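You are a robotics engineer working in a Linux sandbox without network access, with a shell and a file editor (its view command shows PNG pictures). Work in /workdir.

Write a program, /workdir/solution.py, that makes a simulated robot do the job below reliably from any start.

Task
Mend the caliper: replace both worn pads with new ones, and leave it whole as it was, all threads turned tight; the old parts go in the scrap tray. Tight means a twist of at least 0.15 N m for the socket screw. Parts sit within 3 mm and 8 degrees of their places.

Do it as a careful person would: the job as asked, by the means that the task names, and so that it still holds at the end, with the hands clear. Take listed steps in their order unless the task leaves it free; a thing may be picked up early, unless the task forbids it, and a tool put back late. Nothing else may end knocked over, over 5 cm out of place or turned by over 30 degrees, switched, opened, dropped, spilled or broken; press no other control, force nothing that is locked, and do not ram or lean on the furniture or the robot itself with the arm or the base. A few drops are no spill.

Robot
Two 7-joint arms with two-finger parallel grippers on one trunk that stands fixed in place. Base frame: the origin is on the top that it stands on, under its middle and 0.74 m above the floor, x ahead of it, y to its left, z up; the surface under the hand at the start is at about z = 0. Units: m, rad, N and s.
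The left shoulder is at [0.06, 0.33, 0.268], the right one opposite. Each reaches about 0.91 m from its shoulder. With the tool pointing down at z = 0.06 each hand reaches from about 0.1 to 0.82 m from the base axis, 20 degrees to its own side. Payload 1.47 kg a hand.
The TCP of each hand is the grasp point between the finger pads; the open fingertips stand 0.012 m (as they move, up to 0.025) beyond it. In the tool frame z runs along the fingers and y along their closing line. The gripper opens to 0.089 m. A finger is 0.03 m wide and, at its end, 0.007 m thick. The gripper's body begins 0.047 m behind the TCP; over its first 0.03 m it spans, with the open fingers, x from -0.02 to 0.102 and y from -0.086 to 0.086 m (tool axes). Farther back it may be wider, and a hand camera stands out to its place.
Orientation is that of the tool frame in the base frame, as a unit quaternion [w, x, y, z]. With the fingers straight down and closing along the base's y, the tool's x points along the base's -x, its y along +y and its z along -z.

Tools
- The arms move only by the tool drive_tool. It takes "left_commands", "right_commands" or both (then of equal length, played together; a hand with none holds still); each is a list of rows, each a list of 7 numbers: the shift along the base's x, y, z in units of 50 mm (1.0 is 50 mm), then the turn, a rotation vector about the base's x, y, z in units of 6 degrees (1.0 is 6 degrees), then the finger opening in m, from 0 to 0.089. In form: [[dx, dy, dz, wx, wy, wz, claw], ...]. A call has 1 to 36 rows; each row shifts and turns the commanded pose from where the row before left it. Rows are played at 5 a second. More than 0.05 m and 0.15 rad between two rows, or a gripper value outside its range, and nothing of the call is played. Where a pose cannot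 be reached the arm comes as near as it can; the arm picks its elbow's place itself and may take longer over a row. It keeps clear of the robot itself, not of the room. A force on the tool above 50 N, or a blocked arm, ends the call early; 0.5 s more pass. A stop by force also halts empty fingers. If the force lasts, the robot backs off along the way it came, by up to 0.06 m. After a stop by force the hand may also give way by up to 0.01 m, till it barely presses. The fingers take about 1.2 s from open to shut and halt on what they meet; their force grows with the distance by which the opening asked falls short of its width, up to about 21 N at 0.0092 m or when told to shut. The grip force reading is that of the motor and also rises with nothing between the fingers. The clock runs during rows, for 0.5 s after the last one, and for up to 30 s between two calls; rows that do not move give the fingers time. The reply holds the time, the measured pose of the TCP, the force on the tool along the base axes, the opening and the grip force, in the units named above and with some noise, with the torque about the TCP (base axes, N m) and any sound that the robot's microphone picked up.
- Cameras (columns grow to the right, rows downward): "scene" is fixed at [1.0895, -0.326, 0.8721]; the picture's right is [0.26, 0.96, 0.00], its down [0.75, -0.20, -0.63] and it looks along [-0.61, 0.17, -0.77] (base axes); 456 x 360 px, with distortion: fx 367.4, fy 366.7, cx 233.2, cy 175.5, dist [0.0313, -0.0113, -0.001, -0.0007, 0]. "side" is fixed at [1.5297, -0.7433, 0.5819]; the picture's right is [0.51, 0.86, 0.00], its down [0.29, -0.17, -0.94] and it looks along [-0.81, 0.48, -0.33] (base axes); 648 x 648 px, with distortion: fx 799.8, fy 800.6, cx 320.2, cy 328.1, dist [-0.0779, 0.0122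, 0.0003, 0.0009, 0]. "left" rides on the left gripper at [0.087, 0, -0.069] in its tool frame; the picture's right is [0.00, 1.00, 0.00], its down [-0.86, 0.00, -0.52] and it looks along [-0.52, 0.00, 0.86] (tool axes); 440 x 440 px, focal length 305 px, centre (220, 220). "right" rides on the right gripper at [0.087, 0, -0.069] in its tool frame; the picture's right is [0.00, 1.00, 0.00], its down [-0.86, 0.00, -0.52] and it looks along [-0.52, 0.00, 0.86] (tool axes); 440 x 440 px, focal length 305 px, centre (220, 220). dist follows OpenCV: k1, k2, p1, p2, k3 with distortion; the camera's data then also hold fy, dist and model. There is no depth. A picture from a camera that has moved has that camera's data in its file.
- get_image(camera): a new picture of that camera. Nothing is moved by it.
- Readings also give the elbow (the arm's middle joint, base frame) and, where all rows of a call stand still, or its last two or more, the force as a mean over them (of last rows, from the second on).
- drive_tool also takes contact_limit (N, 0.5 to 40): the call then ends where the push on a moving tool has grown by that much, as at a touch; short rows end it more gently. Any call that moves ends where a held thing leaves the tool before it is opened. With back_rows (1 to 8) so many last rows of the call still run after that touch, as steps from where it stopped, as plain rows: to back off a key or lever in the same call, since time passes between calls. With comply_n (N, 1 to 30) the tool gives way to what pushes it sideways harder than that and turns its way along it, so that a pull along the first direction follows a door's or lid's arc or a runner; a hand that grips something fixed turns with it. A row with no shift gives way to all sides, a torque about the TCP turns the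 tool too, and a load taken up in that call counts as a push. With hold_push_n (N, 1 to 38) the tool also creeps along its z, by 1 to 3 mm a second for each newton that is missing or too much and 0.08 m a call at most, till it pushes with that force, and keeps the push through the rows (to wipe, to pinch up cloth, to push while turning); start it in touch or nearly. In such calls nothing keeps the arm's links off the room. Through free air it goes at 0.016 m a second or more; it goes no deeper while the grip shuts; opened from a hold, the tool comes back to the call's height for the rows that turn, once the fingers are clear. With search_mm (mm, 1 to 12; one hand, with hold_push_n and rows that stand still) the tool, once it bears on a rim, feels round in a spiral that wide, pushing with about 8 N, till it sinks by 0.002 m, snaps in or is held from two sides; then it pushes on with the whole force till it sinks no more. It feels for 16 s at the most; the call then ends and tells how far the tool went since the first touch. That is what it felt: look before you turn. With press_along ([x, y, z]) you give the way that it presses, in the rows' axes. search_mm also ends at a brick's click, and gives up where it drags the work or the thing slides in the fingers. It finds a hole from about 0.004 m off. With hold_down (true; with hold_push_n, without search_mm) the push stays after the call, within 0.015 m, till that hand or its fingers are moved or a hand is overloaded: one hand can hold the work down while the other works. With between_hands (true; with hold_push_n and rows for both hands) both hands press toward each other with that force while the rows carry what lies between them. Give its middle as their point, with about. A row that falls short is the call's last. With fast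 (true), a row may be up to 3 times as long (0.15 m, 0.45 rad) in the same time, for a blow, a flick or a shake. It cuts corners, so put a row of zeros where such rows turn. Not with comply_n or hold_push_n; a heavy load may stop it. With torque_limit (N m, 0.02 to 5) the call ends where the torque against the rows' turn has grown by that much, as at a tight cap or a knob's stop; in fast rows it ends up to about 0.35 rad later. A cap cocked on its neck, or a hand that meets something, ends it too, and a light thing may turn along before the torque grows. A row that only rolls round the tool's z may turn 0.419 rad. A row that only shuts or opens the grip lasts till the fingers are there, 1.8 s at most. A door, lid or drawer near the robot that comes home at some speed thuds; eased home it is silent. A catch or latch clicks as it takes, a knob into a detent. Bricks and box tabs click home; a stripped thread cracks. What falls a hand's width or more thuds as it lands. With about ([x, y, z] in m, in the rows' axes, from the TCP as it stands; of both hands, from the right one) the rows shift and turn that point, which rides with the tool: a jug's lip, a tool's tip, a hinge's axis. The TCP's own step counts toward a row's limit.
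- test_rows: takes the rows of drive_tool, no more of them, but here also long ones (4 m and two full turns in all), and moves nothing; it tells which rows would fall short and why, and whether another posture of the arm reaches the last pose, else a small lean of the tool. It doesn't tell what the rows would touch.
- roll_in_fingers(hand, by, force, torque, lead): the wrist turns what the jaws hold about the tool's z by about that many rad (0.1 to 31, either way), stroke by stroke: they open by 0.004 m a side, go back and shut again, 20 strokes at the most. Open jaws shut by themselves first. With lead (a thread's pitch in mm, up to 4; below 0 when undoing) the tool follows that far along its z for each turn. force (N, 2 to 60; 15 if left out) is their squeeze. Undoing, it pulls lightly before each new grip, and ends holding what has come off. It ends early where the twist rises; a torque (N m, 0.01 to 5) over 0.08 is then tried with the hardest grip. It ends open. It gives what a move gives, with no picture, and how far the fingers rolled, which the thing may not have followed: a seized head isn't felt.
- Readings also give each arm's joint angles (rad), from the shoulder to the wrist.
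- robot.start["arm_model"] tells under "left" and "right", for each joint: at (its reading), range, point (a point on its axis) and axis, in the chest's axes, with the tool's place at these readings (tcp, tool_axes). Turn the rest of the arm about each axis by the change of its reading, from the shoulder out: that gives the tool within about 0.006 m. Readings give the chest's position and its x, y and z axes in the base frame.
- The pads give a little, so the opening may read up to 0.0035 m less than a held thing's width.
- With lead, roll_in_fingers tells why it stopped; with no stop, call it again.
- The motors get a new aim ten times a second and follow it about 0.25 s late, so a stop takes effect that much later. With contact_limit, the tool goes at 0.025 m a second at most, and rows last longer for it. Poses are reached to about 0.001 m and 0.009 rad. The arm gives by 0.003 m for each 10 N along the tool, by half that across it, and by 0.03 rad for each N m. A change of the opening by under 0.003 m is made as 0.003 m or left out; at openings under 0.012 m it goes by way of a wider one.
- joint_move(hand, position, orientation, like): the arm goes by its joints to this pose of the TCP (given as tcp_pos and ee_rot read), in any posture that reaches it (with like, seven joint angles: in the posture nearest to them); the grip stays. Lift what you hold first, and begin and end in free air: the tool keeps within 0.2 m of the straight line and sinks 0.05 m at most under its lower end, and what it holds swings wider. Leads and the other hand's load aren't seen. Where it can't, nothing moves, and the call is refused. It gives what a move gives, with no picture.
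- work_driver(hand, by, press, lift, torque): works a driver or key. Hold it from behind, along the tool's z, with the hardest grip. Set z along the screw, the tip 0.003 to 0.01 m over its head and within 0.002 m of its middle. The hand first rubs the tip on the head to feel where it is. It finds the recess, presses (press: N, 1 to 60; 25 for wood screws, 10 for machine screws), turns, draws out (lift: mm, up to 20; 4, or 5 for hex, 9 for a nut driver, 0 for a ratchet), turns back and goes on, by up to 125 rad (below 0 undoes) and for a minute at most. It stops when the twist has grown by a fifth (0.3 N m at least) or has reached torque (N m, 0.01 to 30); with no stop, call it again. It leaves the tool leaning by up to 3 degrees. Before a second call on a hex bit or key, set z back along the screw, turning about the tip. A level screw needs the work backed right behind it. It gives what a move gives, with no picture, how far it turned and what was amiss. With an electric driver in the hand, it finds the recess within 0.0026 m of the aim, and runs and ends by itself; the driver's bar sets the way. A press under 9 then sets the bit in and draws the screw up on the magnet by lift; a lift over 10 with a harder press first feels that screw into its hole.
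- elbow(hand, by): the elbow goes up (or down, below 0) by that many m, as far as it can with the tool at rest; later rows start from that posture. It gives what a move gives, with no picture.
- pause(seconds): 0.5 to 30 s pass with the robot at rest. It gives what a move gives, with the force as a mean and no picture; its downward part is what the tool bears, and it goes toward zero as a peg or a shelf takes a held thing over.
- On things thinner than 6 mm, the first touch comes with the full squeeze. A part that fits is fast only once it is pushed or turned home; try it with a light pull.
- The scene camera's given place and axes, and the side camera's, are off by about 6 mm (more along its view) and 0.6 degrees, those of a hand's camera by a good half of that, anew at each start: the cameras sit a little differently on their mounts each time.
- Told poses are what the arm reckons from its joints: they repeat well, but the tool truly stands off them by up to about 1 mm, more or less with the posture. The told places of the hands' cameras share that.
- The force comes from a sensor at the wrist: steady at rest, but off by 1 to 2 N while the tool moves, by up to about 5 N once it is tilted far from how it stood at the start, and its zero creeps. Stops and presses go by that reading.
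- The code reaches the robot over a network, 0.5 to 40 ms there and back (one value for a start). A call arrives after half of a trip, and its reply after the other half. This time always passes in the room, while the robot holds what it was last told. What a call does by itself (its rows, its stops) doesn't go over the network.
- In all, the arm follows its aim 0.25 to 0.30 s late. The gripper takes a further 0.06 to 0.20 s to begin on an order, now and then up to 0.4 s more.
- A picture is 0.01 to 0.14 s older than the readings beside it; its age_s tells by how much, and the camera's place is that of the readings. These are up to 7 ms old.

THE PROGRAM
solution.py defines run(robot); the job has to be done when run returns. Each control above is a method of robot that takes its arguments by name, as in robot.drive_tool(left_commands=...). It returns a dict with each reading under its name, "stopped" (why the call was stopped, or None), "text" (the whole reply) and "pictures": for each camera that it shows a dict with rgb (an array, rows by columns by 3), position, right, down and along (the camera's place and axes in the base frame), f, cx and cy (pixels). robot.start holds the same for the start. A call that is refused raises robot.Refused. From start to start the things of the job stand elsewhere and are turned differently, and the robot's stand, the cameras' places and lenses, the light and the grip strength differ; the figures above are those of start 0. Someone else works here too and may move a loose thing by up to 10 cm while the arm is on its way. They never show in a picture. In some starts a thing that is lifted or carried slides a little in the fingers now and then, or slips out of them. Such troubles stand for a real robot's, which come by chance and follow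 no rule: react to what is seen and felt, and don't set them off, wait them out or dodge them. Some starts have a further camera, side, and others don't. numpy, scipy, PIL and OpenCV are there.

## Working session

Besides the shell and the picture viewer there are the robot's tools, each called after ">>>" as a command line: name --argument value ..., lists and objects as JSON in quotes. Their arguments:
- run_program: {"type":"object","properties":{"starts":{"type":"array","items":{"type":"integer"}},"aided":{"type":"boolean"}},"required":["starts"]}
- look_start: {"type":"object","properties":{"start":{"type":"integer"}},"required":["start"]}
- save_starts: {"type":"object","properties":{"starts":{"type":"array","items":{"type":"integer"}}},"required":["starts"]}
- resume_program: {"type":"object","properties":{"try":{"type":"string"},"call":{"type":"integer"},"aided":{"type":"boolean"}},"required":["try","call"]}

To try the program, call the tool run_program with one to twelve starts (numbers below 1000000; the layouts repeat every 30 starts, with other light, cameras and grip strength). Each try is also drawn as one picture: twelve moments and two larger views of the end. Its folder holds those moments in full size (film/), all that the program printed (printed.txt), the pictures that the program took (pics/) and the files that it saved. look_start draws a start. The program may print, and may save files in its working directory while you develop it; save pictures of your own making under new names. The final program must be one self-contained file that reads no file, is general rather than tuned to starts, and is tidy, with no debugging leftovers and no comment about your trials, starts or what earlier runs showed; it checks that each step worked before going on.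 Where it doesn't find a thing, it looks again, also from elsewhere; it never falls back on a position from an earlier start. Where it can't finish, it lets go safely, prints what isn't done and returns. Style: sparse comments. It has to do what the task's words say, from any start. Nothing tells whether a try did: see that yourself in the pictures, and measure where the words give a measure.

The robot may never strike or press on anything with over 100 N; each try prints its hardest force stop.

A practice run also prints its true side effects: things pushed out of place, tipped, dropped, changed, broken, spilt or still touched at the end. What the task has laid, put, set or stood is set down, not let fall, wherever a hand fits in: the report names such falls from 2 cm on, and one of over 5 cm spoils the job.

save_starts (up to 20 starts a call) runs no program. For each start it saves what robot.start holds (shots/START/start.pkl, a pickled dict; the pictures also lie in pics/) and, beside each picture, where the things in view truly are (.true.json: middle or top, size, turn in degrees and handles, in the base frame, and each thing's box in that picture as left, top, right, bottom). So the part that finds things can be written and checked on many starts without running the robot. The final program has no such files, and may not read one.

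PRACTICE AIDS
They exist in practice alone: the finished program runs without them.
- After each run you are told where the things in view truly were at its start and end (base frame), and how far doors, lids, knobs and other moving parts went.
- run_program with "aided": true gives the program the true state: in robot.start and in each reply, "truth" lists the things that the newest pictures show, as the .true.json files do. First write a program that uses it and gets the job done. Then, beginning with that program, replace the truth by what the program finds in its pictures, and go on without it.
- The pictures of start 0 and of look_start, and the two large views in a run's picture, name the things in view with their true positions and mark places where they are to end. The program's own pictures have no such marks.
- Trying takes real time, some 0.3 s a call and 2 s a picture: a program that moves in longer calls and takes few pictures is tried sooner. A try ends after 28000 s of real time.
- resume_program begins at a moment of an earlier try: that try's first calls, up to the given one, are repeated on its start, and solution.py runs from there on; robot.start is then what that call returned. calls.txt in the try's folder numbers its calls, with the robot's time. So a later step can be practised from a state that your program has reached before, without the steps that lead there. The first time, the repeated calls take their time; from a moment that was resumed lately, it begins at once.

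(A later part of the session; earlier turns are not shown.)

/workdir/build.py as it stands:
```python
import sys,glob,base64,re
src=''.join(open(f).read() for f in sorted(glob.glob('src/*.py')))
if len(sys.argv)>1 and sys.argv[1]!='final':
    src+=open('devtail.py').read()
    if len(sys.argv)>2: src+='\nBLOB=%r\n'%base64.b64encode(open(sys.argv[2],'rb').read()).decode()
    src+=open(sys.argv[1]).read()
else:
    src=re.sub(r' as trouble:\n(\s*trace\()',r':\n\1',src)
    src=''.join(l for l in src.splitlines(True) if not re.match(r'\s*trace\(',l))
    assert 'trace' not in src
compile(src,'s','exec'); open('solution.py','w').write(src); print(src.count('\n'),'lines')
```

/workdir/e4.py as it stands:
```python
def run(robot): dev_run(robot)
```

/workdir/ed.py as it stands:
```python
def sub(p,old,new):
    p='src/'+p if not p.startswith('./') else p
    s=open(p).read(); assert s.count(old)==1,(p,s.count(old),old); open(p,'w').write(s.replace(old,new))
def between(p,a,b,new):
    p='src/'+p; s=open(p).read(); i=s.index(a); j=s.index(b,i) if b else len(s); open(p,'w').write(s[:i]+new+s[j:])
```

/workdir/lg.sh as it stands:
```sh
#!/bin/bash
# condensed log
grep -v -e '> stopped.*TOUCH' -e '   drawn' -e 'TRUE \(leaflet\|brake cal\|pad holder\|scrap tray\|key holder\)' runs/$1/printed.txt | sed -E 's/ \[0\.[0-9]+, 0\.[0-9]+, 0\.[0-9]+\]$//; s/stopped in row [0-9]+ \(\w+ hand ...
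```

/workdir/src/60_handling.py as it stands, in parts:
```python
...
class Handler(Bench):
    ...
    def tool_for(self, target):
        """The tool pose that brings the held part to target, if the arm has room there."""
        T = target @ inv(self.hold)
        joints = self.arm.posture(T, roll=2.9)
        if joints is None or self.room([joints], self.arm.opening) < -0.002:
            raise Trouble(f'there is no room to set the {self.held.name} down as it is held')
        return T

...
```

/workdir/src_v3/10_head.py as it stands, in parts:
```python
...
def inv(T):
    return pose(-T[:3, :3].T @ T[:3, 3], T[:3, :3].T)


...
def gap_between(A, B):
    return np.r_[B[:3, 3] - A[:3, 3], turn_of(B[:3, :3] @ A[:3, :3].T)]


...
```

```bash
cd /workdir && cat devtail.py; ./lg.sh 031_start134 150 | grep -v -e settle -e poised | head -150
```

```text
# ---- development only
import pickle, base64, traceback, time as _time
np.set_printoptions(precision=4, suppress=True, linewidth=200)
_LAST = {}
def trace(*a):
    out = []
    for x in a:
        if isinstance(x, np.ndarray) and x.shape == (6,): x = np.round(x * 1000, 1)
        if isinstance(x, (float, np.floating)): x = round(float(x), 4)
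        if isinstance(x, str) and x.startswith('stopped in row'): x = x[:70].replace('the force on the tool changed by as m', 'TOUCH')
        out.append(x)
    print('[%d %.0fs]' % (_LAST.get('n', 0), _LAST.get('t', 0)), *out)
class Spy:
    def __init__(s, robot, extra=None):
        s._r = robot; s.Refused = robot.Refused; s.start = dict(extra or {}); s.start.update(robot.start)
        if extra: s.start['pictures'] = extra['pictures']
    def __getattr__(s, k):
        f = getattr(s._r, k)
        def g(**kw):
            r = f(**kw); _LAST['n'] = _LAST.get('n', 0) + 1; _LAST['t'] = r.get('t', _LAST.get('t', 0))
            for t in (r.get('truth') or []) if k == 'get_image' else []:
                if 'centre' in t:
                    key = (t['name'], tuple(t['centre']), t.get('yaw'))
                    if key not in _LAST.setdefault('seen', set()):
                        _LAST['seen'].add(key); _LAST['n'] > 16 and trace('     TRUE', t['name'], t['centre'], t.get('yaw'), t.get('size'))
            ex = [l for l in r['text'].split('\n') if l and not l.startswith(('left_', 'right_', 'chest', 't:', 'stops so far', 'left joints', 'right joints'))]
            if ex and k != 'get_image': trace('  <%s>' % k, ' | '.join(ex)[:330].replace('the force on the tool changed by as much as was asked; the commanded pose now lies on the row\'s line, as far along as the tool got', 'TOUCH'))
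            return r
        return g
SHAPES = {k: v for k, v in globals().items() if isinstance(v, Shape)}
def save_state(job, tag):
    name = lambda s: next(k for k, v in SHAPES.items() if v is s)
    st = dict(n=_LAST['n'], side=job.arm.side, mount=job.arm.mount, home=job.arm.home, claw=job.arm.claw, aim=job.arm.aim,
              things=[(t.name, name(t.shape), t.pose, t.base and t.base.name) for t in job.things.values()],
              seats={t.name: [(b.name, T) for b, T in t.seats] for t in job.things.values()}, lost=[t.name for t in job.things.values() if t.lost], held=job.held and job.held.name, hold=job.hold, grasp=tuple(getattr(job, 'grasp', ()) or ()), tag=tag,
              start={k: (v if k != 'pictures' else dict.fromkeys(v)) for k, v in job.robot.start.items() if k in ('arm_model', 'pictures')})
    pickle.dump(st, open('state_%03d.pkl' % _LAST['n'], 'wb')); trace('STATE', tag)
def load_state(cls, robot, blob):
    st = pickle.loads(base64.b64decode(blob)); _LAST['n'] = st['n']
    job = cls(Spy(robot, st['start'])); job.arm = a = [a for a in job.arms if a.side == st['side']][0]
    a.mount, a.home, a.claw, a.aim = st['mount'], st['home'], st['claw'], st['aim']
    for n, s, T, b in st['things']: job.add(n, SHAPES[s], T)
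    for n, s, T, b in st['things']: job.things[n].base = b and job.things[b]
    job.held, job.hold = st['held'] and job.things[st['held']], st['hold']
    for t in job.things.values():
        t.seats = [(job.things[b], T) for b, T in st['seats'][t.name]] if 'seats' in st else [(t.base, inv(t.base.pose) @ t.pose)] if t.base else []
    for n in st.get('lost', ()): job.things[n].lost = True
    if len(st['grasp']) == 5: job.grasp = Grip(*st['grasp'])
    return job, st['tag']

def dev_run(robot, stop=99):
    if 'BLOB' in globals():
        job, tag = load_state(Job, robot, BLOB); first = 0 if isinstance(tag, str) else tag
    else:
        job = Job(Spy(robot)); job.attempt(job.prepare); first = 0; save_state(job, 0)
        for t in job.things.values(): trace(t.name, t.pose[:3, 3], np.degrees(yaw_of(t.pose)))
    try:
        for k, (name, step) in list(enumerate(job.steps()))[first:stop]:
            trace('=====', k, name); _LAST['step'] = k; job.attempt(step); save_state(job, k + 1)
        job.withdraw(); print('ALL DONE')
    except Exception:
        print(traceback.format_exc()); job.arm.view(); job.fixed_views()
[21 0s] ===== 0 undo screw 1
[21 0s] take key 0.018 [-0.34 0. -0.94] [ 0.5815 -0.5056 0.006 ]
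[24 36s] TRUE new brake pad [0.748, -0.471, 0.04] 83.0
[24 36s] TRUE pad spring [0.724, -0.2, 0.099] 90.0
[24 36s] TRUE new brake pad [0.699, -0.465, 0.04] 83.0
[24 36s] TRUE pad spring [0.676, -0.2, 0.099] 90.0
[24 36s] TRUE retaining bar [0.7, -0.2, 0.119] 90.0
[24 36s] TRUE socket screw [0.758, -0.2, 0.114] 90.0
[24 36s] TRUE socket screw [0.642, -0.2, 0.114] 90.0
[24 36s] TRUE worn pad [0.722, -0.2, 0.072] 90.0
[24 36s] TRUE worn pad [0.678, -0.2, 0.072] -90.0
[24 36s] TRUE hex key [0.582, -0.506, 0.054] -166.0
[24 36s] locate holder 0.8333 [ 0. 0.2 -0. 0.7 1.9 0.2]
[24 36s] inspect key 0.84 [ 0.1 0.2 -0.1 1.9 -0.2 -1.4]
[26 37s] locate holder 0.734 [-0. 0.1 -0. -0.4 -0.7 0. ]
[26 37s] inspect key 0.7913 [ 0.2 1.3 0. 13.6 -2.4 0.8]
[28 41s] gripped 0.018 [ 0.2 -0.5 -0.2 1.6 -0.8 2.3] [0.14 0.3 0.68]
[32 48s] TRUE hex key [0.725, -0.199, 0.198] 130.0
[32 48s] gauge key 0.7797 [ 1.3 -0.8 -0.2 -4.8 -6.7 3.4] 0.018 0.0013
[34 52s] felt -0.0003 [-1.09 -0.14 3.43]
[36 56s] felt 0.0004 [-0.73 0.01 2.35]
[37 57s] BINDS True [ 0.1 0.1 -0.1] [-0.01 0.01 -0.01] -0.0032
[41 63s] stroke [-0.086 1.2843 -0.1023] [-1.4 -1. 4.7] [-0.12 0.13 -0.03] [ 0.579 -1.038] None
[42 64s] BINDS True [ 0. 0. -0.4] [-0.02 -0.01 0. ] -0.0019
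[46 74s] stroke [-0.011 0.9354 0.3995] [-0.6 0.4 4.1] [-0.06 0.06 -0.02] [ 0.553 -1.042] None
[47 75s] BINDS True [-0.4 0.4 -0.3] [-0.06 -0.06 -0.04] -0.0026
[51 85s] stroke [0.2421 1.5732 0.6984] [-1.1 0.4 4.5] [-0.04 0.12 -0.02] [ 0.532 -1.049] None
[52 86s] BINDS True [ 0. 0.1 -0.4] [-0.03 -0.01 -0.01] -0.0017
[55 95s] stroke [0.3774 1.8213 0.8011] [-0.6 0.6 4.2] [0.02 0.1 0. ] [ 0.513 -1.065] None
[56 96s] BINDS True [ 0. 0.5 -1. ] [-0.07 0. 0. ] -0.0015
[59 104s] stroke [0.2226 1.9012 1.0011] [-0.8 0.1 4.3] [ 0. 0.09 -0.01] [ 0.497 -1.068] None
[60 106s] BINDS True [ 0. 0.3 -0.5] [-0.05 0. -0.01] -0.002
[65 116s] stroke [0.5228 1.53 1.1975] [-1. -0.3 4.6] [-0.03 0.16 0. ] [ 0.485 -1.07 ] None
[66 117s] BINDS True [-0.2 0.3 -0.1] [-0.07 -0.02 -0.01] -0.0027
[73 130s] stroke [0.1415 1.7741 1.5 ] [-1.4 0.4 4.5] [-0.01 0.12 -0.02] [ 0.476 -1.072] None
[76 139s] stroke [0.2593 1.4771 1.6979] [0. 0.6 4.6] [-0.01 0.03 0. ] [ 0.464 -1.08 ] None
[77 140s] BINDS True [-0.4 0.3 -0.5] [-0.06 -0.06 -0.03] -0.0015
[80 149s] stroke [0.1232 1.4999 1.899 ] [-1.2 -0.3 4.9] [-0.11 0.13 -0.02] [ 0.459 -1.079] None
[81 150s] BINDS True [-0.2 -0.3 0.7] [-0.05 0. 0.01] -0.0025
[85 160s] stroke [0.2228 1.23 2.3975] [-1.5 -0.1 4.3] [-0.07 0.06 -0.04] [ 0.456 -1.082] None
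[86 161s] BINDS True [-0.3 0.4 -0.5] [-0.06 -0.04 -0.02] -0.002
[89 169s] stroke [0.3954 1.3942 2.7009] [-0.7 0.5 4.9] [-0.01 0.06 -0.02] [ 0.452 -1.087] None
[90 170s] BINDS True [-0.2 0.3 0. ] [-0.09 -0.04 -0.02] -0.0028
[93 179s] stroke [0.1328 1.5285 2.801 ] [-0.6 0.8 4.8] [-0.03 0.02 -0.02] [ 0.447 -1.086] None
[94 180s] BINDS True [-0.3 0.2 -0.3] [-0.05 -0.04 -0.02] -0.0019
[97 189s] stroke [0.1773 1.7372 2.8973] [-0.3 0.6 4.2] [ 0. -0.04 -0.02] [ 0.438 -1.082] None
[98 190s] BINDS True [-0.3 0. -0.2] [-0.01 -0.04 -0.02] -0.002
[102 200s] stroke [-0.0948 1.5268 3.0991] [-1.6 -0.1 4.3] [-0.08 0.13 -0.03] [ 0.44 -1.084] None
[103 201s] BINDS True [-0.3 0.4 -0.2] [-0.07 -0.06 -0.02] -0.0024
[106 210s] stroke [0.2682 1.2803 3.6006] [-0.9 0. 4.7] [-0.08 0.05 -0.02] [ 0.436 -1.084] None
[107 211s] BINDS True [-0.2 0.2 -0.1] [-0.04 -0.03 -0.03] -0.0026
[112 221s] stroke [0.3683 1.1928 3.4992] [-1. 0.5 5.9] [ 0. 0.07 -0.03] [ 0.438 -1.086] None
[113 222s] BINDS True [-0.5 0.3 -0.4] [-0.05 -0.07 -0.03] -0.003
[116 231s] stroke [0.0766 1.0245 4.1985] [-0.5 0.1 4.5] [-0.06 0. -0.03] [ 0.436 -1.082] None
[117 232s] BINDS True [-0.1 0.1 -0.3] [-0.02 -0.02 0. ] -0.0031
[120 242s] stroke [0.0053 0.9386 4.5983] [-1.5 1. 5.5] [ 0.05 -0.02 -0.06] [ 0.44 -1.087] None
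[121 244s] BINDS True [ 0. 0. -0.3] [-0.01 0. -0.02] -0.0023
[125 253s] stroke [0.0771 1.2385 5.099 ] [-1.5 0.1 4.5] [-0.12 0.08 -0.03] [ 0.438 -1.086] None
[126 254s] BINDS True [-0.4 0.2 -0.3] [-0.05 -0.06 -0.03] -0.0022
[130 264s] stroke [-0.0593 1.2756 5.6021] [-0.9 0. 5.8] [-0.13 -0.03 -0.05] [ 0.438 -1.089] None
[131 265s] BINDS True [-0.4 0.3 -0.3] [-0.06 -0.07 -0.04] -0.0028
[134 274s] stroke [0.0315 0.8756 5.7977] [0.7 0.7 4.5] [ 0. -0.1 -0.03] [ 0.433 -1.084] None
[139 285s] stroke [0.7052 0.9268 6.0991] [-1. 0.1 4.9] [-0.05 0.01 -0.02] [ 0.433 -1.084] None
[140 286s] BINDS True [-0.2 0.3 -0.2] [-0.07 -0.04 -0.02] -0.0025
[145 296s] stroke [0.1858 0.4827 5.9974] [-1.2 0.6 5.6] [-0.06 0.08 -0.02] [ 0.431 -1.084] None
[146 298s] BINDS True [-0.2 2. -0.6] [ 0.03 -0.06 -0.03] -0.003
[149 306s] stroke [0.0415 0.7741 5.9 ] [-0.5 1. 5.8] [-0.01 0.02 -0.02] [ 0.429 -1.089] None
[150 308s] BINDS True [-0.5 0.4 -0.2] [-0.09 -0.07 -0.02] -0.003
[155 318s] stroke [0.5503 0.9197 5.9993] [-0.3 1.3 3.6] [ 0.01 -0.05 -0.02] [ 0.428 -1.089] None
[158 327s] stroke [-0.304 1.2104 5.9966] [ 1.5 1.3 -0.3] [-0.06 -0.18 -0.01] [ 0.422 -1.086] None
[162 332s] TRUE socket screw [0.758, -0.2, 0.122] 70.0
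[162 332s] TRUE hex key [0.725, -0.203, 0.2] -110.0
[162 332s] gauge wide 0 0.4444 0.6949 [-0.2 -0.1 2.6 9.4 -4.1 1.5]
[162 332s] gauge wide -4 0.6949 0.7627 [-0.3 -0.5 2.1 5.6 -3. 1.2]
[162 332s] gauge key 0.7627 [-0.7 -0.3 -0.5 -1.2 26. 2.6] 0.018 0.0026
[162 332s] SLID
[164 336s] felt -0.0019 [-1.3 0.19 3.19]
[166 340s] felt 0.0079 [-0.9 0.22 3.52]
[167 341s] BINDS True [-0.6 0.4 -0.3] [-0.08 -0.09 -0.04] -0.003
[168 342s] STATE 1
[168 342s] ===== 1 undo screw 2
[171 348s] TRUE hex key [0.674, -0.199, 0.198] 74.0
[171 348s] gauge key 0.7458 [ 0.5 -0.4 -1.9 -4.1 -3.2 -0. ] 0.018 0.0028
[171 348s] SLID
[173 352s] felt -0.0018 [-0.82 0.23 1.96]
[175 356s] felt 0.0003 [-1.05 0.16 1.69]
[176 357s] BINDS True [-0.7 0. -0.1] [ 0.01 -0.12 0.04] -0.002
[182 371s] stroke [-1.9748 0.2077 0.6993] [-3.2 -0.5 4. ] [-0.17 0.18 -0.01] [ 0.6 -2.496] None
[187 390s] stroke [-1.8969 0.2463 1.5017] [-2.9 -1.1 3.8] [-0.14 0.13 -0.03] [ 0.567 -2.501] None
[194 411s] stroke [-1.5897 -0.169 1.9986] [-2.3 -1.1 3.5] [-0.18 0.06 -0.03] [ 0.545 -2.508] None
[199 431s] stroke [-1.5265 -0.1662 2.5056] [-2.9 -1.5 4. ] [-0.25 0.06 -0.01] [ 0.529 -2.508] None
[204 450s] stroke [-1.2442 0.0746 3.8017] [-2.4 -1.3 4.2] [-0.26 0.04 0. ] [ 0.518 -2.513] None
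[209 470s] stroke [-1.481 0.0749 4.2994] [-2.8 -1.7 4.3] [-0.22 0.08 -0.02] [ 0.511 -2.519] None
[214 489s] stroke [-1.4535 -0.3213 5.2038] [-2.8 -2.2 4.5] [-0.25 0.07 -0.02] [ 0.506 -2.52 ] None
[219 508s] stroke [-1.6897 -0.169 5.7986] [-2.8 -0.1 3.7] [-0.1 -0.01 -0.01] [ 0.496 -2.524] None
[224 528s] stroke [-1.4029 0.1439 6.407 ] [-2.1 -1.7 4. ] [-0.17 0.02 -0.02] [ 0.492 -2.524] None
[230 548s] stroke [-1.3093 0.1911 6.4002] [-3.3 -1.6 4.7] [-0.16 0.11 -0.02] [ 0.496 -2.524] None
[235 568s] stroke [-1.0469 0.4116 6.6036] [-2. -0.8 4.4] [-0.2 0.03 0.01] [ 0.492 -2.524] None
[239 573s] TRUE socket screw [0.642, -0.2, 0.122] -78.0
[239 573s] TRUE hex key [0.675, -0.201, 0.199] -49.0
[239 573s] gauge key 0.7627 [-2. -0.1 -1.8 -1.1 32.3 -4.1] 0.018 0.0035
[239 573s] SLID
[241 577s] felt -0.0028 [-0.62 0.14 1.52]
[243 580s] felt 0.0078 [-0.94 0.19 3.26]
[244 582s] STATE 2
[244 582s] ===== 2 put the key down
[247 586s] TRUE socket screw [0.642, -0.2, 0.122] -79.0
[247 586s] TRUE hex key [0.581, -0.506, 0.103] -166.0
[247 586s] gauge key 0.7627 [ 1.4 0.3 -2.9 3.7 -12.2 -0.7] 0.018 0.0032
[247 586s] SLID
[247 586s] locate holder 0.7674 [-0.5 -0. 0.2 -0.4 0. -6.2]
[250 593s] lowered key -0.0029 None [-0.6 0.6 3.1] [-0.3 -0.3 -2.9 -2.4 1.2 -1. ]
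[251 593s] TRUE hex key [0.58, -0.506, 0.054] -166.0
[251 593s] locate holder 0.814 [ -0.9 -0.5 -0. -1.1 -0.1 -13.8]
[253 596s] STATE 3
[253 596s] ===== 3 take off the bar
[253 596s] take bar 0.024 [ 0. 0. -1.] [ 0.7003 -0.3601 0. ]
[256 599s] TRUE hex key [0.582, -0.505, 0.054] -166.0
[256 599s] inspect bar 0.8392 [ 0.3 0.1 0.3 5.9 -5.3 0.7]
[259 604s] gripped 0.024 [-0.2 0.1 1. -1.1 -0.1 1.3] [-0.43 0.05 1. ]
[264 610s] TRUE retaining bar [0.7, -0.36, 0.042] 90.0
[264 610s] TRUE socket screw [0.758, -0.36, 0.037] 70.0
[264 610s] TRUE socket screw [0.641, -0.36, 0.038] -79.0
[264 610s] gauge bar 0.6234 [-0. -0.1 -0.2 1. -5.9 0.6] 0.024 -0.0012
[266 616s] lowered bar 0.0007 T [ 0. 0.3 -0.8] [ 0.5 0. 0.7 2. -5.9 2.2]
[268 619s] STATE 4
ALL DONE
```

```bash
cd /workdir && cat p16.py | head -60; grep -h "gauge key" runs/02[0-9]*/printed.txt runs/030*/printed.txt | cut -c1-120 | head -80
```

```text
from ed import *
between('40_arm.py','    def settle(','    def view(','''    def settle(self, T, point, within):
        """Trims the arm's pose until a point that rides with the tool is where T puts it."""
        for _ in range(4):
            miss = at(T, point) - at(self.pose, point)
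            if norm(miss[:2]) < within or norm(miss) > 0.006:
                break
            trace('  settle', miss * 1000)
            self.aim = pose(at(self.pose, point) - at(self.aim, point)) @ self.aim
            self.play([(T, self.claw)] * 2)

''')
sub('60_handling.py',"        T = pose(arm.settle(over(T, NEAR), Z * 0.02, 0.6 * MM)) @ T\n","        arm.settle(over(T, NEAR), Z * 0.02, 0.6 * MM)\n")
sub('60_handling.py',"        T = pose(arm.settle(raised(T, entry), self.hold[:3, 3], 0.45 * MM)) @ T\n","        arm.settle(raised(T, entry), self.hold[:3, 3], 0.45 * MM)\n")
sub('40_arm.py','''    """A step did not work."""
''','''    """A step did not work."""


class Stuck(Trouble):
    """A part does not come out of its place."""
''')
between('60_handling.py',"        top = raised(arm.aim, HOVER)\n","        part.base = None\n",'''        start = arm.aim
        trace('gripped', arm.opening, slide, arm.force)
        if not arm.move(raised(start, 0.028), 0.004, contact_limit=12):
            trace('lift stopped', arm.stopped, arm.force)
            self.check_hold()
            arm.move(start, 0.004, contact_limit=12)
            self.release(part.base)
            raise Stuck(f'the {part.name} does not come free')
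''')
sub('60_handling.py',"arm.move(top, 0.02)","arm.move(raised(start, HOVER), 0.021)")
between('60_handling.py',"        change = gap_between(inv(axes) @ T, inv(axes) @ fitted)\n","            trace('SLID')",'''        swung = norm(gap_between(T, fitted)[3:]) > 0.09
        # a part may sag or swing in the fingers, but it does not climb
        climbed = (at(fitted, point) - at(arm.pose @ inv(self.grasp.tool), point))[2]
        if climbed > 1.2 * MM and not swung:
            fitted, _ = refine(part.shape, raised(fitted, -climbed), [view], spread_of(1.5, 0.5, 0.02, 0.7, 2, 0.7), axes=axes)
        change = gap_between(inv(axes) @ T, inv(axes) @ fitted)
        trace('gauge', part.name, share, change, arm.opening, climbed)
        if share > 0.4 and (np.abs(change) > spread_of(1.5, 1.5, 1.5, 1.5, 1.2, 1.5)).any():
''')
between('70_screws.py',"        for wiggle in (0.05,","        raise Trouble('the key is stuck",'''        for wiggle in (0.05, -0.1, 0.1, -0.1, 0.1, 0):
            free = arm.move(raised(arm.aim, max(height - self.tip(arm.aim)[2], 0)), 0.004, contact_limit=10)
            self.check_hold()
            if free and self.tip(arm.pose)[2] > height - 1.5 * MM:
                return
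            trace('BINDS', free, arm.force, arm.moment, self.tip(arm.pose)[2] - height)
            arm.aim = raised(arm.aim, arm.pose[2, 3] - arm.aim[2, 3])
            if not free:
                arm.play(self.arc(self.tip(arm.aim) - Z * MM, self.key_yaw(0), self.key_yaw(0) + wiggle) * 2)
''')
sub('70_screws.py',"""        self.check_move()
        self.press([(arm.aim, 0)] * 3""","""        self.check_move()
        arm.settle(arm.aim, self.hold[:3, 3], 0.7 * MM)
        trace('  poised', (self.tip(arm.pose) - over) * 1000, arm.force, arm.moment)
        self.press([(arm.aim, 0)] * 3""")
between('70_screws.py',"    def run_out(","    def run_in(",'''    def run_out(self, head, rise, first, last):
        """Undoes a screw till it turns without rising, or till the key misses. True if it is out of its thread."""
        gain, idle, shallow = (last - first) / (2 * np.pi) * PITCH, 0, 0
        while idle < 1.3 * PITCH:
            told = self.stroke(head, rise, first, last)
[27 44s] gauge key 0.7759 [-0.7 -0.1  0.8  3.  15.5 -0.5] 0.0179
[30 48s] gauge key 0.7931 [-0.  -0.2  0.4  0.8  5.4 -1.9] 0.0179
[27 39s] gauge key 0.6622 [ 0.7  0.6 -1.   1.8 -6.2 -2.8] 0.0179
[29 42s] gauge key 0.7123 [ 0.8  0.6 -0.6  3.7 -8.5 -0.2] 0.0179
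[29 40s] gauge key 0.8 [ -0.1  -0.3   3.   -5.  -23.2   2.2] 0.0179
[31 44s] gauge key 0.8286 [ 0.3 -0.  -0.2 -1.8  2.4  1.7] 0.0179
[26 38s] gauge key 0.8219 [ 0.7 -0.2 -0.2 -3.  -5.5 -1.1] 0.0179
[28 43s] gauge key 0.9041 [-0.6 -0.2  0.3 -3.   4.2  0.3] 0.0179
[33 43s] gauge key 0.8571 [ 0.1  0.7 -0.6  8.8  4.1 -0.1] 0.0179
[35 46s] gauge key 0.8889 [-0.6  0.8  0.2  9.5  9.2  0.4] 0.0179
[27 40s] gauge key 0.7619 [ 0.3  1.  -0.1 11.6 -6.2 -1.3] 0.018
[29 45s] gauge key 0.7805 [ 1.1  0.6  0.3  9.3 -7.7  0.1] 0.018
[27 38s] gauge key 0.7465 [ 0.6 -0.4 -0.2 -4.5 -6.7 -0.6] 0.018
[29 42s] gauge key 0.7746 [  0.9  -0.4  -0.1  -4.9 -11.3  -2.5] 0.018
[27 38s] gauge key 0.7162 [ 0.2  0.7 -0.7  0.9  2.6 -1.8] 0.0179
[29 42s] gauge key 0.7973 [ 0.2  0.7 -0.7  2.8  1.4 -2.3] 0.0179
[28 43s] gauge key 0.5714 [ 0.1 -0.  -0.4  1.9 -4.8  0.8] 0.0181
[30 48s] gauge key 0.6892 [  1.1  -0.6   0.4  -3.5 -10.7   2.8] 0.0181
[28 42s] gauge key 0.8644 [-0.9 -0.   0.2 -0.5  7.5 -1.4] 0.018
[30 45s] gauge key 0.7931 [-0.2 -0.2  0.7  0.4  1.5 -1.7] 0.018
[35 45s] gauge key 0.6795 [ 0.9  0.5 -0.   8.1 -3.9  2.3] 0.018 False
[69 132s] gauge key 0.5769 [ 0.5 -0.2 -0.3  2.8 -1.4  3.2] 0.018 False
[76 148s] gauge key 0.6104 [ 0.5  0.1 -0.2  1.3 -0.4  0.4] 0.018 False
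[111 236s] gauge key 0.6883 [ 0.9  0.2  0.5  5.1 -4.4  1.3] 0.018 False
[118 250s] gauge key 0.6883 [ 0.7  0.1  0.1  3.1 -3.6  2.3] 0.018 False
[365 602s] gauge key 0.7792 [-1.4 -0.4  0.9 -2.8  6.3  0.7] 0.018 False
[401 693s] gauge key 0.6883 [ 0.8  0.  -0.6  1.  -3.8  1. ] 0.018 False
[408 710s] gauge key 0.5897 [ 0.4  0.9 -0.3 12.7 -3.2  1.7] 0.018 False
[444 800s] gauge key 0.6623 [ 0.7 -0.1 -0.2  1.2 -4.9  2.7] 0.018 False
[451 813s] gauge key 0.7013 [ 0.9 -0.  -0.4  1.8 -6.1  1.2] 0.018 False
[35 49s] gauge key 0.7683 [-0.6  0.6 -1.4  9.2  6.1  1.4] 0.018 False
[54 98s] gauge key 0.747 [ 0.2  0.3 -5.2  2.1 -3.8  3.2] 0.018 False
[73 141s] gauge key 0.6988 [-0.8 -0.1 -0.1 -0.8  6.9 -1.9] 0.018 False
[80 154s] gauge key 0.8554 [-0.7 -0.2  0.3  0.   4.7  1. ] 0.018 False
[113 201s] gauge key 0.494 [-0.1 -0.  -3.   4.2  1.8  0.6] 0.018 False
[138 266s] gauge key 0.6706 [ 0.8 -0.  -3.9 -3.2 -7.  -0.4] 0.018 False
[148 284s] gauge key 0.7073 [   4.2   -0.7   -5.4   -8.8 -103.8   -0.8] 0.018 False
[150 285s] gauge key 0.8333 [-4.4  0.5 -0.6  5.8 97.7  2.7] 0.018 False
[152 285s] gauge key 0.8333 [ 0.4 -0.1 -0.4  0.9 -2.3  1.1] 0.018 False
[171 311s] gauge key 0.6709 [-0.5 -0.8 -0.5 -6.4  1.2  1.4] 0.018 False
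[181 329s] gauge key 0.6164 [-0.6  1.3  0.7 14.9  4.9  3.2] 0.018 False
[189 343s] gauge key 0.8356 [-1.  -0.1  0.5 -1.4  8.2  1.6] 0.018 False
[144 286s] gauge key 0.7984 [ -1.1   0.1   6.8   0.8 -63.5   0.9] 0.07 False
[146 291s] gauge key 0.8661 [-1.3 -0.   0.4  1.7 16.4 -1.5] 0.07 False
[38 48s] gauge key 0.7397 [-0.7  0.9 -0.6  9.5  0.8  1.5] 0.018 False
[67 123s] gauge key 0.8267 [-0.5 -0.1 -4.7  1.9 -5.5 -0.1] 0.018 False
[78 142s] gauge key 0.831 [ -0.3  -0.2   2.5   1.  -59.9  -0.7] 0.018 False
[86 159s] gauge key 0.7746 [-0.4  0.2  2.5 -2.3  0.5 -1.6] 0.018 False
[89 164s] gauge key 0.8571 [-0.7 -0.  -1.3 -0.3 70.2  0.2] 0.018 False
[112 193s] gauge key 0.84 [ 0.5 -0.1 -4.  -0.5  2.   0. ] 0.018 False
[147 285s] gauge key 0.8706 [-0.7 -0.5 -3.8 -0.8  6.6  1. ] 0.018 False
[150 290s] gauge key 0.7922 [-2.   0.4  0.8  1.6 17.1 -3.3] 0.018 False
[172 318s] gauge key 0.75 [  1.   -0.5 -13.1  -1.6 -29.2  -1.7] 0.018 False
[176 324s] gauge key 0.7931 [-0.1  0.1 -1.7 -1.1 15.7 -0.1] 0.018 False
[194 348s] gauge key 0.7808 [ 0.3 -0.5 -0.5 -2.6 -5.5  0.3] 0.018 False
[205 367s] gauge key 0.7534 [ 0.6 -0.2 -0.2 -2.6 -2.1  0.8] 0.018 False
[214 382s] gauge key 0.8767 [-0.4 -0.3  0.1 -1.   4.3 -0.5] 0.018 False
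[430 693s] gauge key 0.7733 [-1.2 -1.  -0.9 -8.3 10.6 -0.3] 0.018 False
[456 759s] gauge key 0.8356 [ 0.3 -0.4 -3.2 -2.1 -8.  -0.5] 0.018 False
[474 796s] gauge key 0.8219 [-0.2 -0.4 -0.1 -7.1  2.8 -3.2] 0.018 False
[482 813s] gauge key 0.7671 [ 0.6  0.2 -0.   2.5 -3.9 -0.2] 0.018 False
[502 861s] gauge key 0.7403 [ 0.6 -0.  -6.6  0.7  0.6 -2.5] 0.018 False
[506 867s] gauge key 0.869 [-1.7  0.1  0.5  1.4 12.1  1.9] 0.018 False
[522 889s] gauge key 0.6986 [ 0.5  0.6 -0.9  8.6 -5.5  1.2] 0.018 False
[547 957s] gauge key 0.7467 [ 0.7  0.2 -2.8  2.4 -9.8  0.2] 0.018 False
[550 962s] gauge key 0.84 [-1.2 -0.  -1.   0.3 19.9 -1.7] 0.018 False
[570 987s] gauge key 0.7808 [ 0.  -0.4 -3.1 -2.8  0.6 -1.3] 0.018 False
[586 1014s] gauge key 0.7857 [ -0.7  -0.8  -4.6 -10.1  10.1  -0.1] 0.018 False
[595 1030s] gauge key 0.869 [-0.   0.8 -0.1 12.9  6.  -0.2] 0.018 False
[32 48s] gauge key 0.8 [-0.7 -0.1  1.2  1.2  8.6 -3.1] 0.018 False
[41 62s] gauge key 0.8136 [ 0.  -0.2  0.6  2.8  0.5 -2.2] 0.018 False
[57 89s] gauge key 0.873 [ -1.    0.2   0.    3.8 -46.5  -8.3] 0.018 False
[66 104s] gauge key 0.8889 [ 0.3 -0.1  1.  -0.8 -3.1  1.5] 0.018 False
[85 134s] gauge key 0.7833 [-0.3 -0.1  1.1  0.8  3.  -1. ] 0.018 False
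[94 148s] gauge key 0.871 [ 0.4 -0.1  1.  -1.9 -3.4 -1.9] 0.018 False
[113 178s] gauge key 0.7869 [-0.7 -0.   0.3  0.2  4.9 -0.3] 0.018 False
[122 194s] gauge key 0.8333 [ 0.6 -0.1  1.1 -0.4 -6.5 -1.9] 0.018 False
[141 224s] gauge key 0.8 [-0.6 -0.2  0.4 -1.1 -0.3 -4.1] 0.018 False
[150 238s] gauge key 0.8833 [ 0.6 -0.   1.1  1.6 -9.1 -3.8] 0.018 False
[166 265s] gauge key 0.8033 [-0.8 -0.3  0.6  3.1  5.4 -2.7] 0.018 False
```

```bash
cd /workdir && ./lg.sh 030_start134 140 | grep -e gauge -e felt -e ===== -e SLID -e TROUBLE -e lowered -e gripped -e 'screw \[' | head -70; ./lg.sh 030_start128 140 | grep -e gauge -e felt -e SLID -e TROUBLE | head -50
```

```text
[21 27s] ===== 0 undo screw 1
[29 42s] gripped 0.018 [ 0.8 0. -0.2 0.2 -1.4 -2.9] [0.11 0.16 0.47]
[33 48s] gauge key 0.7833 [-0.3 -0.3 1.1 3.3 12. 3.5] 0.018 True
[35 52s] felt 0.0005 [-1.23 -0.15 3.64]
[37 56s] felt 0.0003 [-0.64 -0.03 2.22]
[59 114s] TRUE socket screw [0.758, -0.2, 0.116] 138.0
[59 114s] gauge wide 0 0.6393 0.7966 [ 1. -0.9 1.2 -19.5 -13.6 3.5]
[59 114s] gauge key 0.7966 [-1.3 -0.2 1.2 2. 23.7 3.4] 0.018 False
[59 114s] SLID
[61 118s] felt 0.0008 [-1.01 -0.2 3.45]
[63 122s] felt 0.0021 [-0.57 -0.05 2.63]
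[85 180s] TRUE socket screw [0.758, -0.2, 0.117] 130.0
[85 180s] gauge key 0.7966 [-1.5 0.1 1.3 -1. 23.5 -1.8] 0.018 True
[87 184s] felt -0.0003 [-1.06 -0.16 3.27]
[89 188s] felt 0.0033 [-0.82 0.05 2.76]
[114 256s] TRUE socket screw [0.758, -0.2, 0.119] -167.0
[114 256s] gauge key 0.7931 [-0.8 0.1 1.8 -0.9 15. -1.8] 0.018 True
[116 259s] gauge wide 0 0.6724 0.7797 [-0.3 0.2 1.4 3.8 -1.1 -0.4]
[116 259s] gauge key 0.7797 [ 0.3 -0.3 1.4 -3.4 1.9 -0.3] 0.018 True
[122 269s] lowered key -0.0007 T [-0.7 0. 0.8] [ 0.6 -0.3 -0.7 -2. 3.7 3.3]
[132 283s] gripped 0.018 [ 0. 0.4 -0.4 -0.1 -7. -2.8] [-0.48 0.1 0.38]
[136 289s] gauge wide 0 0.5167 0.7321 [ 0.1 0.2 0.7 -39.1 -29.3 -0.4]
[136 289s] gauge key 0.7321 [ 0.1 -0.2 0.7 2.8 48.8 -0.2] 0.018 False
[136 289s] SLID
[138 293s] felt 0.0004 [-1.43 0.02 3.62]
[140 297s] felt 0.0046 [-1.25 0.15 3.14]
[156 337s] TRUE socket screw [0.758, -0.2, 0.119] -102.0
[156 337s] gauge key 0.75 [-0.7 0.2 0.7 -1.7 6.2 -1.1] 0.018 False
[158 341s] felt 0.0002 [-1.39 0.08 3.73]
[160 344s] felt 0.0048 [-1.15 0.3 2.88]
[182 405s] TRUE socket screw [0.758, -0.2, 0.12] -2.0
[182 405s] gauge key 0.6545 [-2.7 0.1 1. -1.8 33.8 -0.1] 0.018 False
[182 405s] SLID
[184 408s] gauge key 0.6607 [ 0.9 0.1 0.4 -0.5 -13.4 -0.3] 0.018 True
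[188 416s] lowered key 0.0011 T [-0.7 0.4 1.5] [-0.2 0.2 1.1 0.9 -2.3 -1.5]
[197 430s] gripped 0.018 [-0.1 -0.2 0.2 1. -3.4 -0.3] [-0.53 0.56 0.88]
[201 436s] gauge key 0.8095 [-0.6 -0.4 0.2 1.2 6.2 -0.4] 0.018 False
[204 440s] gauge key 0.8525 [ 0.2 -0.3 -0.3 0.6 -0.1 -0.7] 0.018 False
[206 446s] lowered key 0.0009 T [-0.9 0.5 1.4] [-0. -0. 0.9 -1.6 2. -3.2]
[222 473s] gripped 0.018 [ 0.6 -0.1 -0.2 0.6 3.8 -3.7] [-0.56 0.27 0.9 ]
[226 479s] gauge wide 0 0.4918 0.8906 [ 2. -1.8 -0.2 19.3 14.9 -2.1]
[226 479s] gauge key 0.8906 [ -2.6 -0.4 -0.2 -1. -24.4 -2.1] 0.018 False
[226 479s] SLID
[228 483s] felt 0.0011 [-1.49 0.14 3.08]
[230 487s] felt 0.0061 [-0.99 0.3 2.44]
[240 510s] TRUE socket screw [0.758, -0.2, 0.121] 120.0
[240 510s] gauge key 0.875 [-0.3 0.1 1.2 0.8 10.2 1.8] 0.018 False
[242 514s] felt 0.0 [-1.48 0.26 2.63]
[244 518s] felt 0.0066 [-1.25 0.36 2.45]
[248 526s] TROUBLE a screw could not be turned out
[251 530s] TRUE socket screw [0.758, -0.2, 0.121] 122.0
[251 530s] gauge key 0.8 [-0. 0.1 1.1 0.8 4.9 2.4] 0.018 False
[253 537s] lowered key -0.0007 T [-0.9 0.4 1.4] [ 0.1 -0.1 -0.7 1.8 1.4 0.5]
[263 551s] gripped 0.018 [-0.3 0.1 -0.5 4.5 -1.7 0.9] [-0.59 0.29 0.8 ]
[267 557s] gauge key 0.7903 [-0.9 -0.3 0.2 3.2 8.6 0. ] 0.018 False
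[269 561s] felt 0.0009 [-1.08 0.32 3.58]
[271 565s] felt 0.0067 [-1. 0.17 2.27]
[287 602s] TRUE socket screw [0.758, -0.2, 0.122] 60.0
[287 602s] gauge key 0.7797 [-1.5 -0.1 1.5 1.3 19.5 0.7] 0.018 False
[287 602s] SLID
[289 606s] felt 0.0015 [-0.88 0.03 3.31]
[291 610s] felt 0.0078 [-0.7 0.1 2.5]
[292 612s] ===== 1 undo screw 2
[295 618s] gauge key 0.8448 [-0.4 -0. 1.6 0.8 3.2 2.1] 0.018 False
[295 618s] SLID
[297 622s] felt 0.0015 [-0.76 0.06 2.95]
[299 626s] felt 0.0009 [-0.15 0. 0.37]
[345 835s] TRUE socket screw [0.642, -0.2, 0.12] 2.0
[345 835s] gauge key 0.7333 [-1. 0.2 1.1 -1.6 20.9 -2.4] 0.018 False
[347 839s] felt 0.0004 [-0.34 0.48 2.13]
[33 47s] gauge wide 4 0.7368 0.8312 [ -1.4 -2.2 0.6 -13.5 8.1 0.8]
[33 47s] gauge key 0.8312 [-2.6 -0.2 0.6 -1.7 15.6 0.8] 0.0179 False
[33 47s] SLID
[35 51s] felt 0.0009 [-0.74 -0.43 3.32]
[37 55s] felt 0.0005 [-0.28 -0.13 2.2 ]
[71 144s] gauge wide 0 0.527 0.7143 [ 1.3 -0.2 0.3 -2.6 6.2 -4.3]
[71 144s] gauge key 0.7143 [ 1.3 0. 0.3 -3.4 5.8 -4.4] 0.0179 False
[73 148s] felt -0.001 [-0.76 -0.29 3.09]
[75 152s] felt 0.0081 [-0.66 -0.22 3.51]
[79 162s] gauge key 0.7105 [-0.1 0.2 0.9 -0.9 8.4 -2.3] 0.0179 True
[81 166s] felt 0.0 [-0.96 -0.42 3.07]
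[83 170s] felt 0.0007 [-0.51 -0.25 1.65]
[113 249s] gauge wide 0 0.56 0.7143 [ 1.1 0. -0.4 2.7 8.2 -1.1]
[113 249s] gauge wide -4 0.7143 0.8 [ 0.1 0.3 2. 0.8 1.1 -0.5]
[113 249s] gauge key 0.8 [ 0. 0.3 2. 0.6 1.2 -0.5] 0.0179 True
[115 253s] felt -0.0006 [-0.95 -0.27 3.12]
[117 257s] felt 0.0079 [-0.75 -0.04 3.11]
[121 262s] gauge wide 0 0.5541 0.7067 [-0.1 -1.4 -0.9 6.6 -8.1 -3.9]
[121 262s] gauge key 0.7067 [ 1.2 0.7 -0.9 3.2 10. -3.9] 0.0179 False
[142 288s] gauge bar 0.7816 [ 0.1 0.5 -0.3 0.4 0.5 0.8] 0.0242 False
[160 314s] gauge spring 1 0.7872 [ 0.1 0.3 -0. 0.5 -7.2 3.9] 0.0355 False
[176 337s] gauge spring 2 0.8913 [ 0.5 0.1 0.2 -1.2 19.6 3.8] 0.0355 False
[191 363s] gauge wide -4 0.5918 0.7879 [ 3.2 -0.5 -4.5 -13.3 -81.7 -0.5]
[191 363s] gauge worn pad 1 0.7879 [ 3.2 0. -4.5 1.2 -82.8 -0.2] 0.03 False
[191 363s] SLID
[211 393s] gauge worn pad 2 0.7264 [ 0.7 0.1 -0.5 1.6 -18. 1.7] 0.03 False
[230 421s] gauge new pad 1 0.8493 [ 1.2 -0.1 -0.3 0.1 -12.9 2.6] 0.0047 False
[251 452s] gauge new pad 2 0.8312 [ 1.6 -0. -1.8 -0.7 -21.2 0.6] 0.0047 False
[251 452s] SLID
[273 481s] gauge spring 1 0.8085 [-0.7 0.3 0.7 1.3 -3.5 2.4] 0.0355 False
[292 506s] gauge spring 2 0.7872 [ -0. 0.1 0.4 1.2 -14. -0.3] 0.0355 False
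[311 531s] gauge bar 0.7436 [ 0.2 0.1 0.6 -1. 4. -0.8] 0.0242 False
[328 554s] gauge key 0.7733 [-0.4 0.7 0.7 5.8 6.4 0.3] 0.0179 False
[330 558s] felt -0.0013 [-1.05 -0.41 2.9 ]
[332 562s] felt 0.008 [-0.6 -0.32 3.16]
[365 648s] gauge key 0.7432 [ 0.6 0.3 -0.5 -0.1 -4.8 -0.2] 0.0179 False
[367 652s] felt -0.0 [-0.77 -0.54 3.23]
[369 656s] felt 0.0005 [-0.76 -0.36 1.84]
[373 666s] gauge key 0.7838 [ 0.5 0. -0.6 -0.8 -5. -1. ] 0.0179 False
[375 670s] felt 0.0002 [-1.34 -0.41 3.22]
[377 674s] felt 0.0079 [-1.3 -0.56 3.42]
[410 760s] gauge key 0.6667 [ 0.4 -0. 0.4 -0.8 -6.5 0.2] 0.0179 False
[412 764s] felt -0.0008 [-0.68 -0.46 3.09]
[414 768s] felt 0.0004 [-0.75 -0.37 1.91]
[418 776s] gauge key 0.7831 [ 0.5 0.5 -0.5 -0.1 -4.8 -1.8] 0.0179 False
```

```bash
cd /workdir && cat > p17.py <<'EOF'
from ed import *
between('60_handling.py',"        # a part may sag or swing","        change = gap_between(inv(axes) @ T","")
sub('60_handling.py',"arm.opening, climbed)","arm.opening)")
EOF
python3 p17.py && sed -n '/def gauge/,/def tool_for/p' src/60_handling.py | tail -14 && python3 build.py e4.py && (time timeout 500 python3 mock.py 2 3 5) 2>&1 | tail -12
```

```text
                           grid(along, Z, 0.0075, 0.75 * MM) - Z * 0.003, [view], blur=0.5 * MM)
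            slid, better = refine(part.shape, slid, [view], spread_of(1.5, 0.5, 1.5, 0.7, 2, 0.7), axes=axes)
            if better > to_beat:
                trace('gauge wide', swing, share, better, gap_between(T, slid))
                fitted, share, to_beat = slid, better, better + 0.03
        swung = norm(gap_between(T, fitted)[3:]) > 0.09
        change = gap_between(inv(axes) @ T, inv(axes) @ fitted)
        trace('gauge', part.name, share, change, arm.opening)
        if share > 0.4 and (np.abs(change) > spread_of(1.5, 1.5, 1.5, 1.5, 1.2, 1.5)).any():
            trace('SLID')
            self.hold = inv(arm.pose) @ fitted
        return share > 0.4 and swung

    def tool_for(self, target):
1830 lines
 (guessed holder 0.06)2 OK 7s cpu key w18 lean0->0 tilt0|sweep 300|sweep 300|key w18 lean0->0 tilt0|bar w24 lean0->0 tilt0|spring1 w35 lean0->0 tilt0|spring2 w35 lean0->0 tilt0|wornpad1 w30 lean0->46 tilt46|wornpad2 w30 lean10->46 tilt56|newpad1 w30 lean0->0 tilt0|newpad2 w30 lean0->0 tilt0|spring1 w35 lean0->0 tilt0|spring2 w35 lean0->0 tilt0|bar w24 lean0->0 tilt0|key w18 lean0->0 tilt0|key w18 lean0->0 tilt0
 (guessed holder 0.02)3 OK 7s cpu jointjump [-1.5  0.4  1.  -0.   0.5 -0.1 -0.5]|key w18 lean0->0 tilt0|sweep 300|sweep 300|key w18 lean0->0 tilt0|bar w24 lean0->0 tilt0|spring1 w35 lean0->0 tilt0|spring2 w35 lean0->0 tilt0|wornpad1 w30 lean10->46 tilt56|wornpad2 w30 lean10->46 tilt56|newpad1 w30 lean0->0 tilt0|newpad2 w30 lean0->0 tilt0|spring1 w35 lean0->0 tilt0|spring2 w35 lean0->0 tilt0|bar w24 lean0->0 tilt0|key w18 lean0->0 tilt0|key w18 lean0->0 tilt0
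5 OK 8s cpu jointjump [ 1.   0.2 -0.8 -0.1 -0.3  0.   0.2]|key w18 lean20->20 tilt0|sweep 240|sweep 240|key w18 lean20->20 tilt0|bar w24 lean0->0 tilt0|spring1 w35 lean0->0 tilt0|spring2 w35 lean0->0 tilt0|wornpad1 w30 lean0->56 tilt56|wornpad2 w30 lean0->46 tilt46|newpad1 w30 lean0->0 tilt0|newpad2 w30 lean0->0 tilt0|spring1 w35 lean0->0 tilt0|spring2 w35 lean0->0 tilt0|bar w24 lean0->0 tilt0|key w18 lean20->20 tilt0|key w18 lean20->20 tilt0

real	0m21.694s
user	0m21.015s
sys	0m0.749s
```

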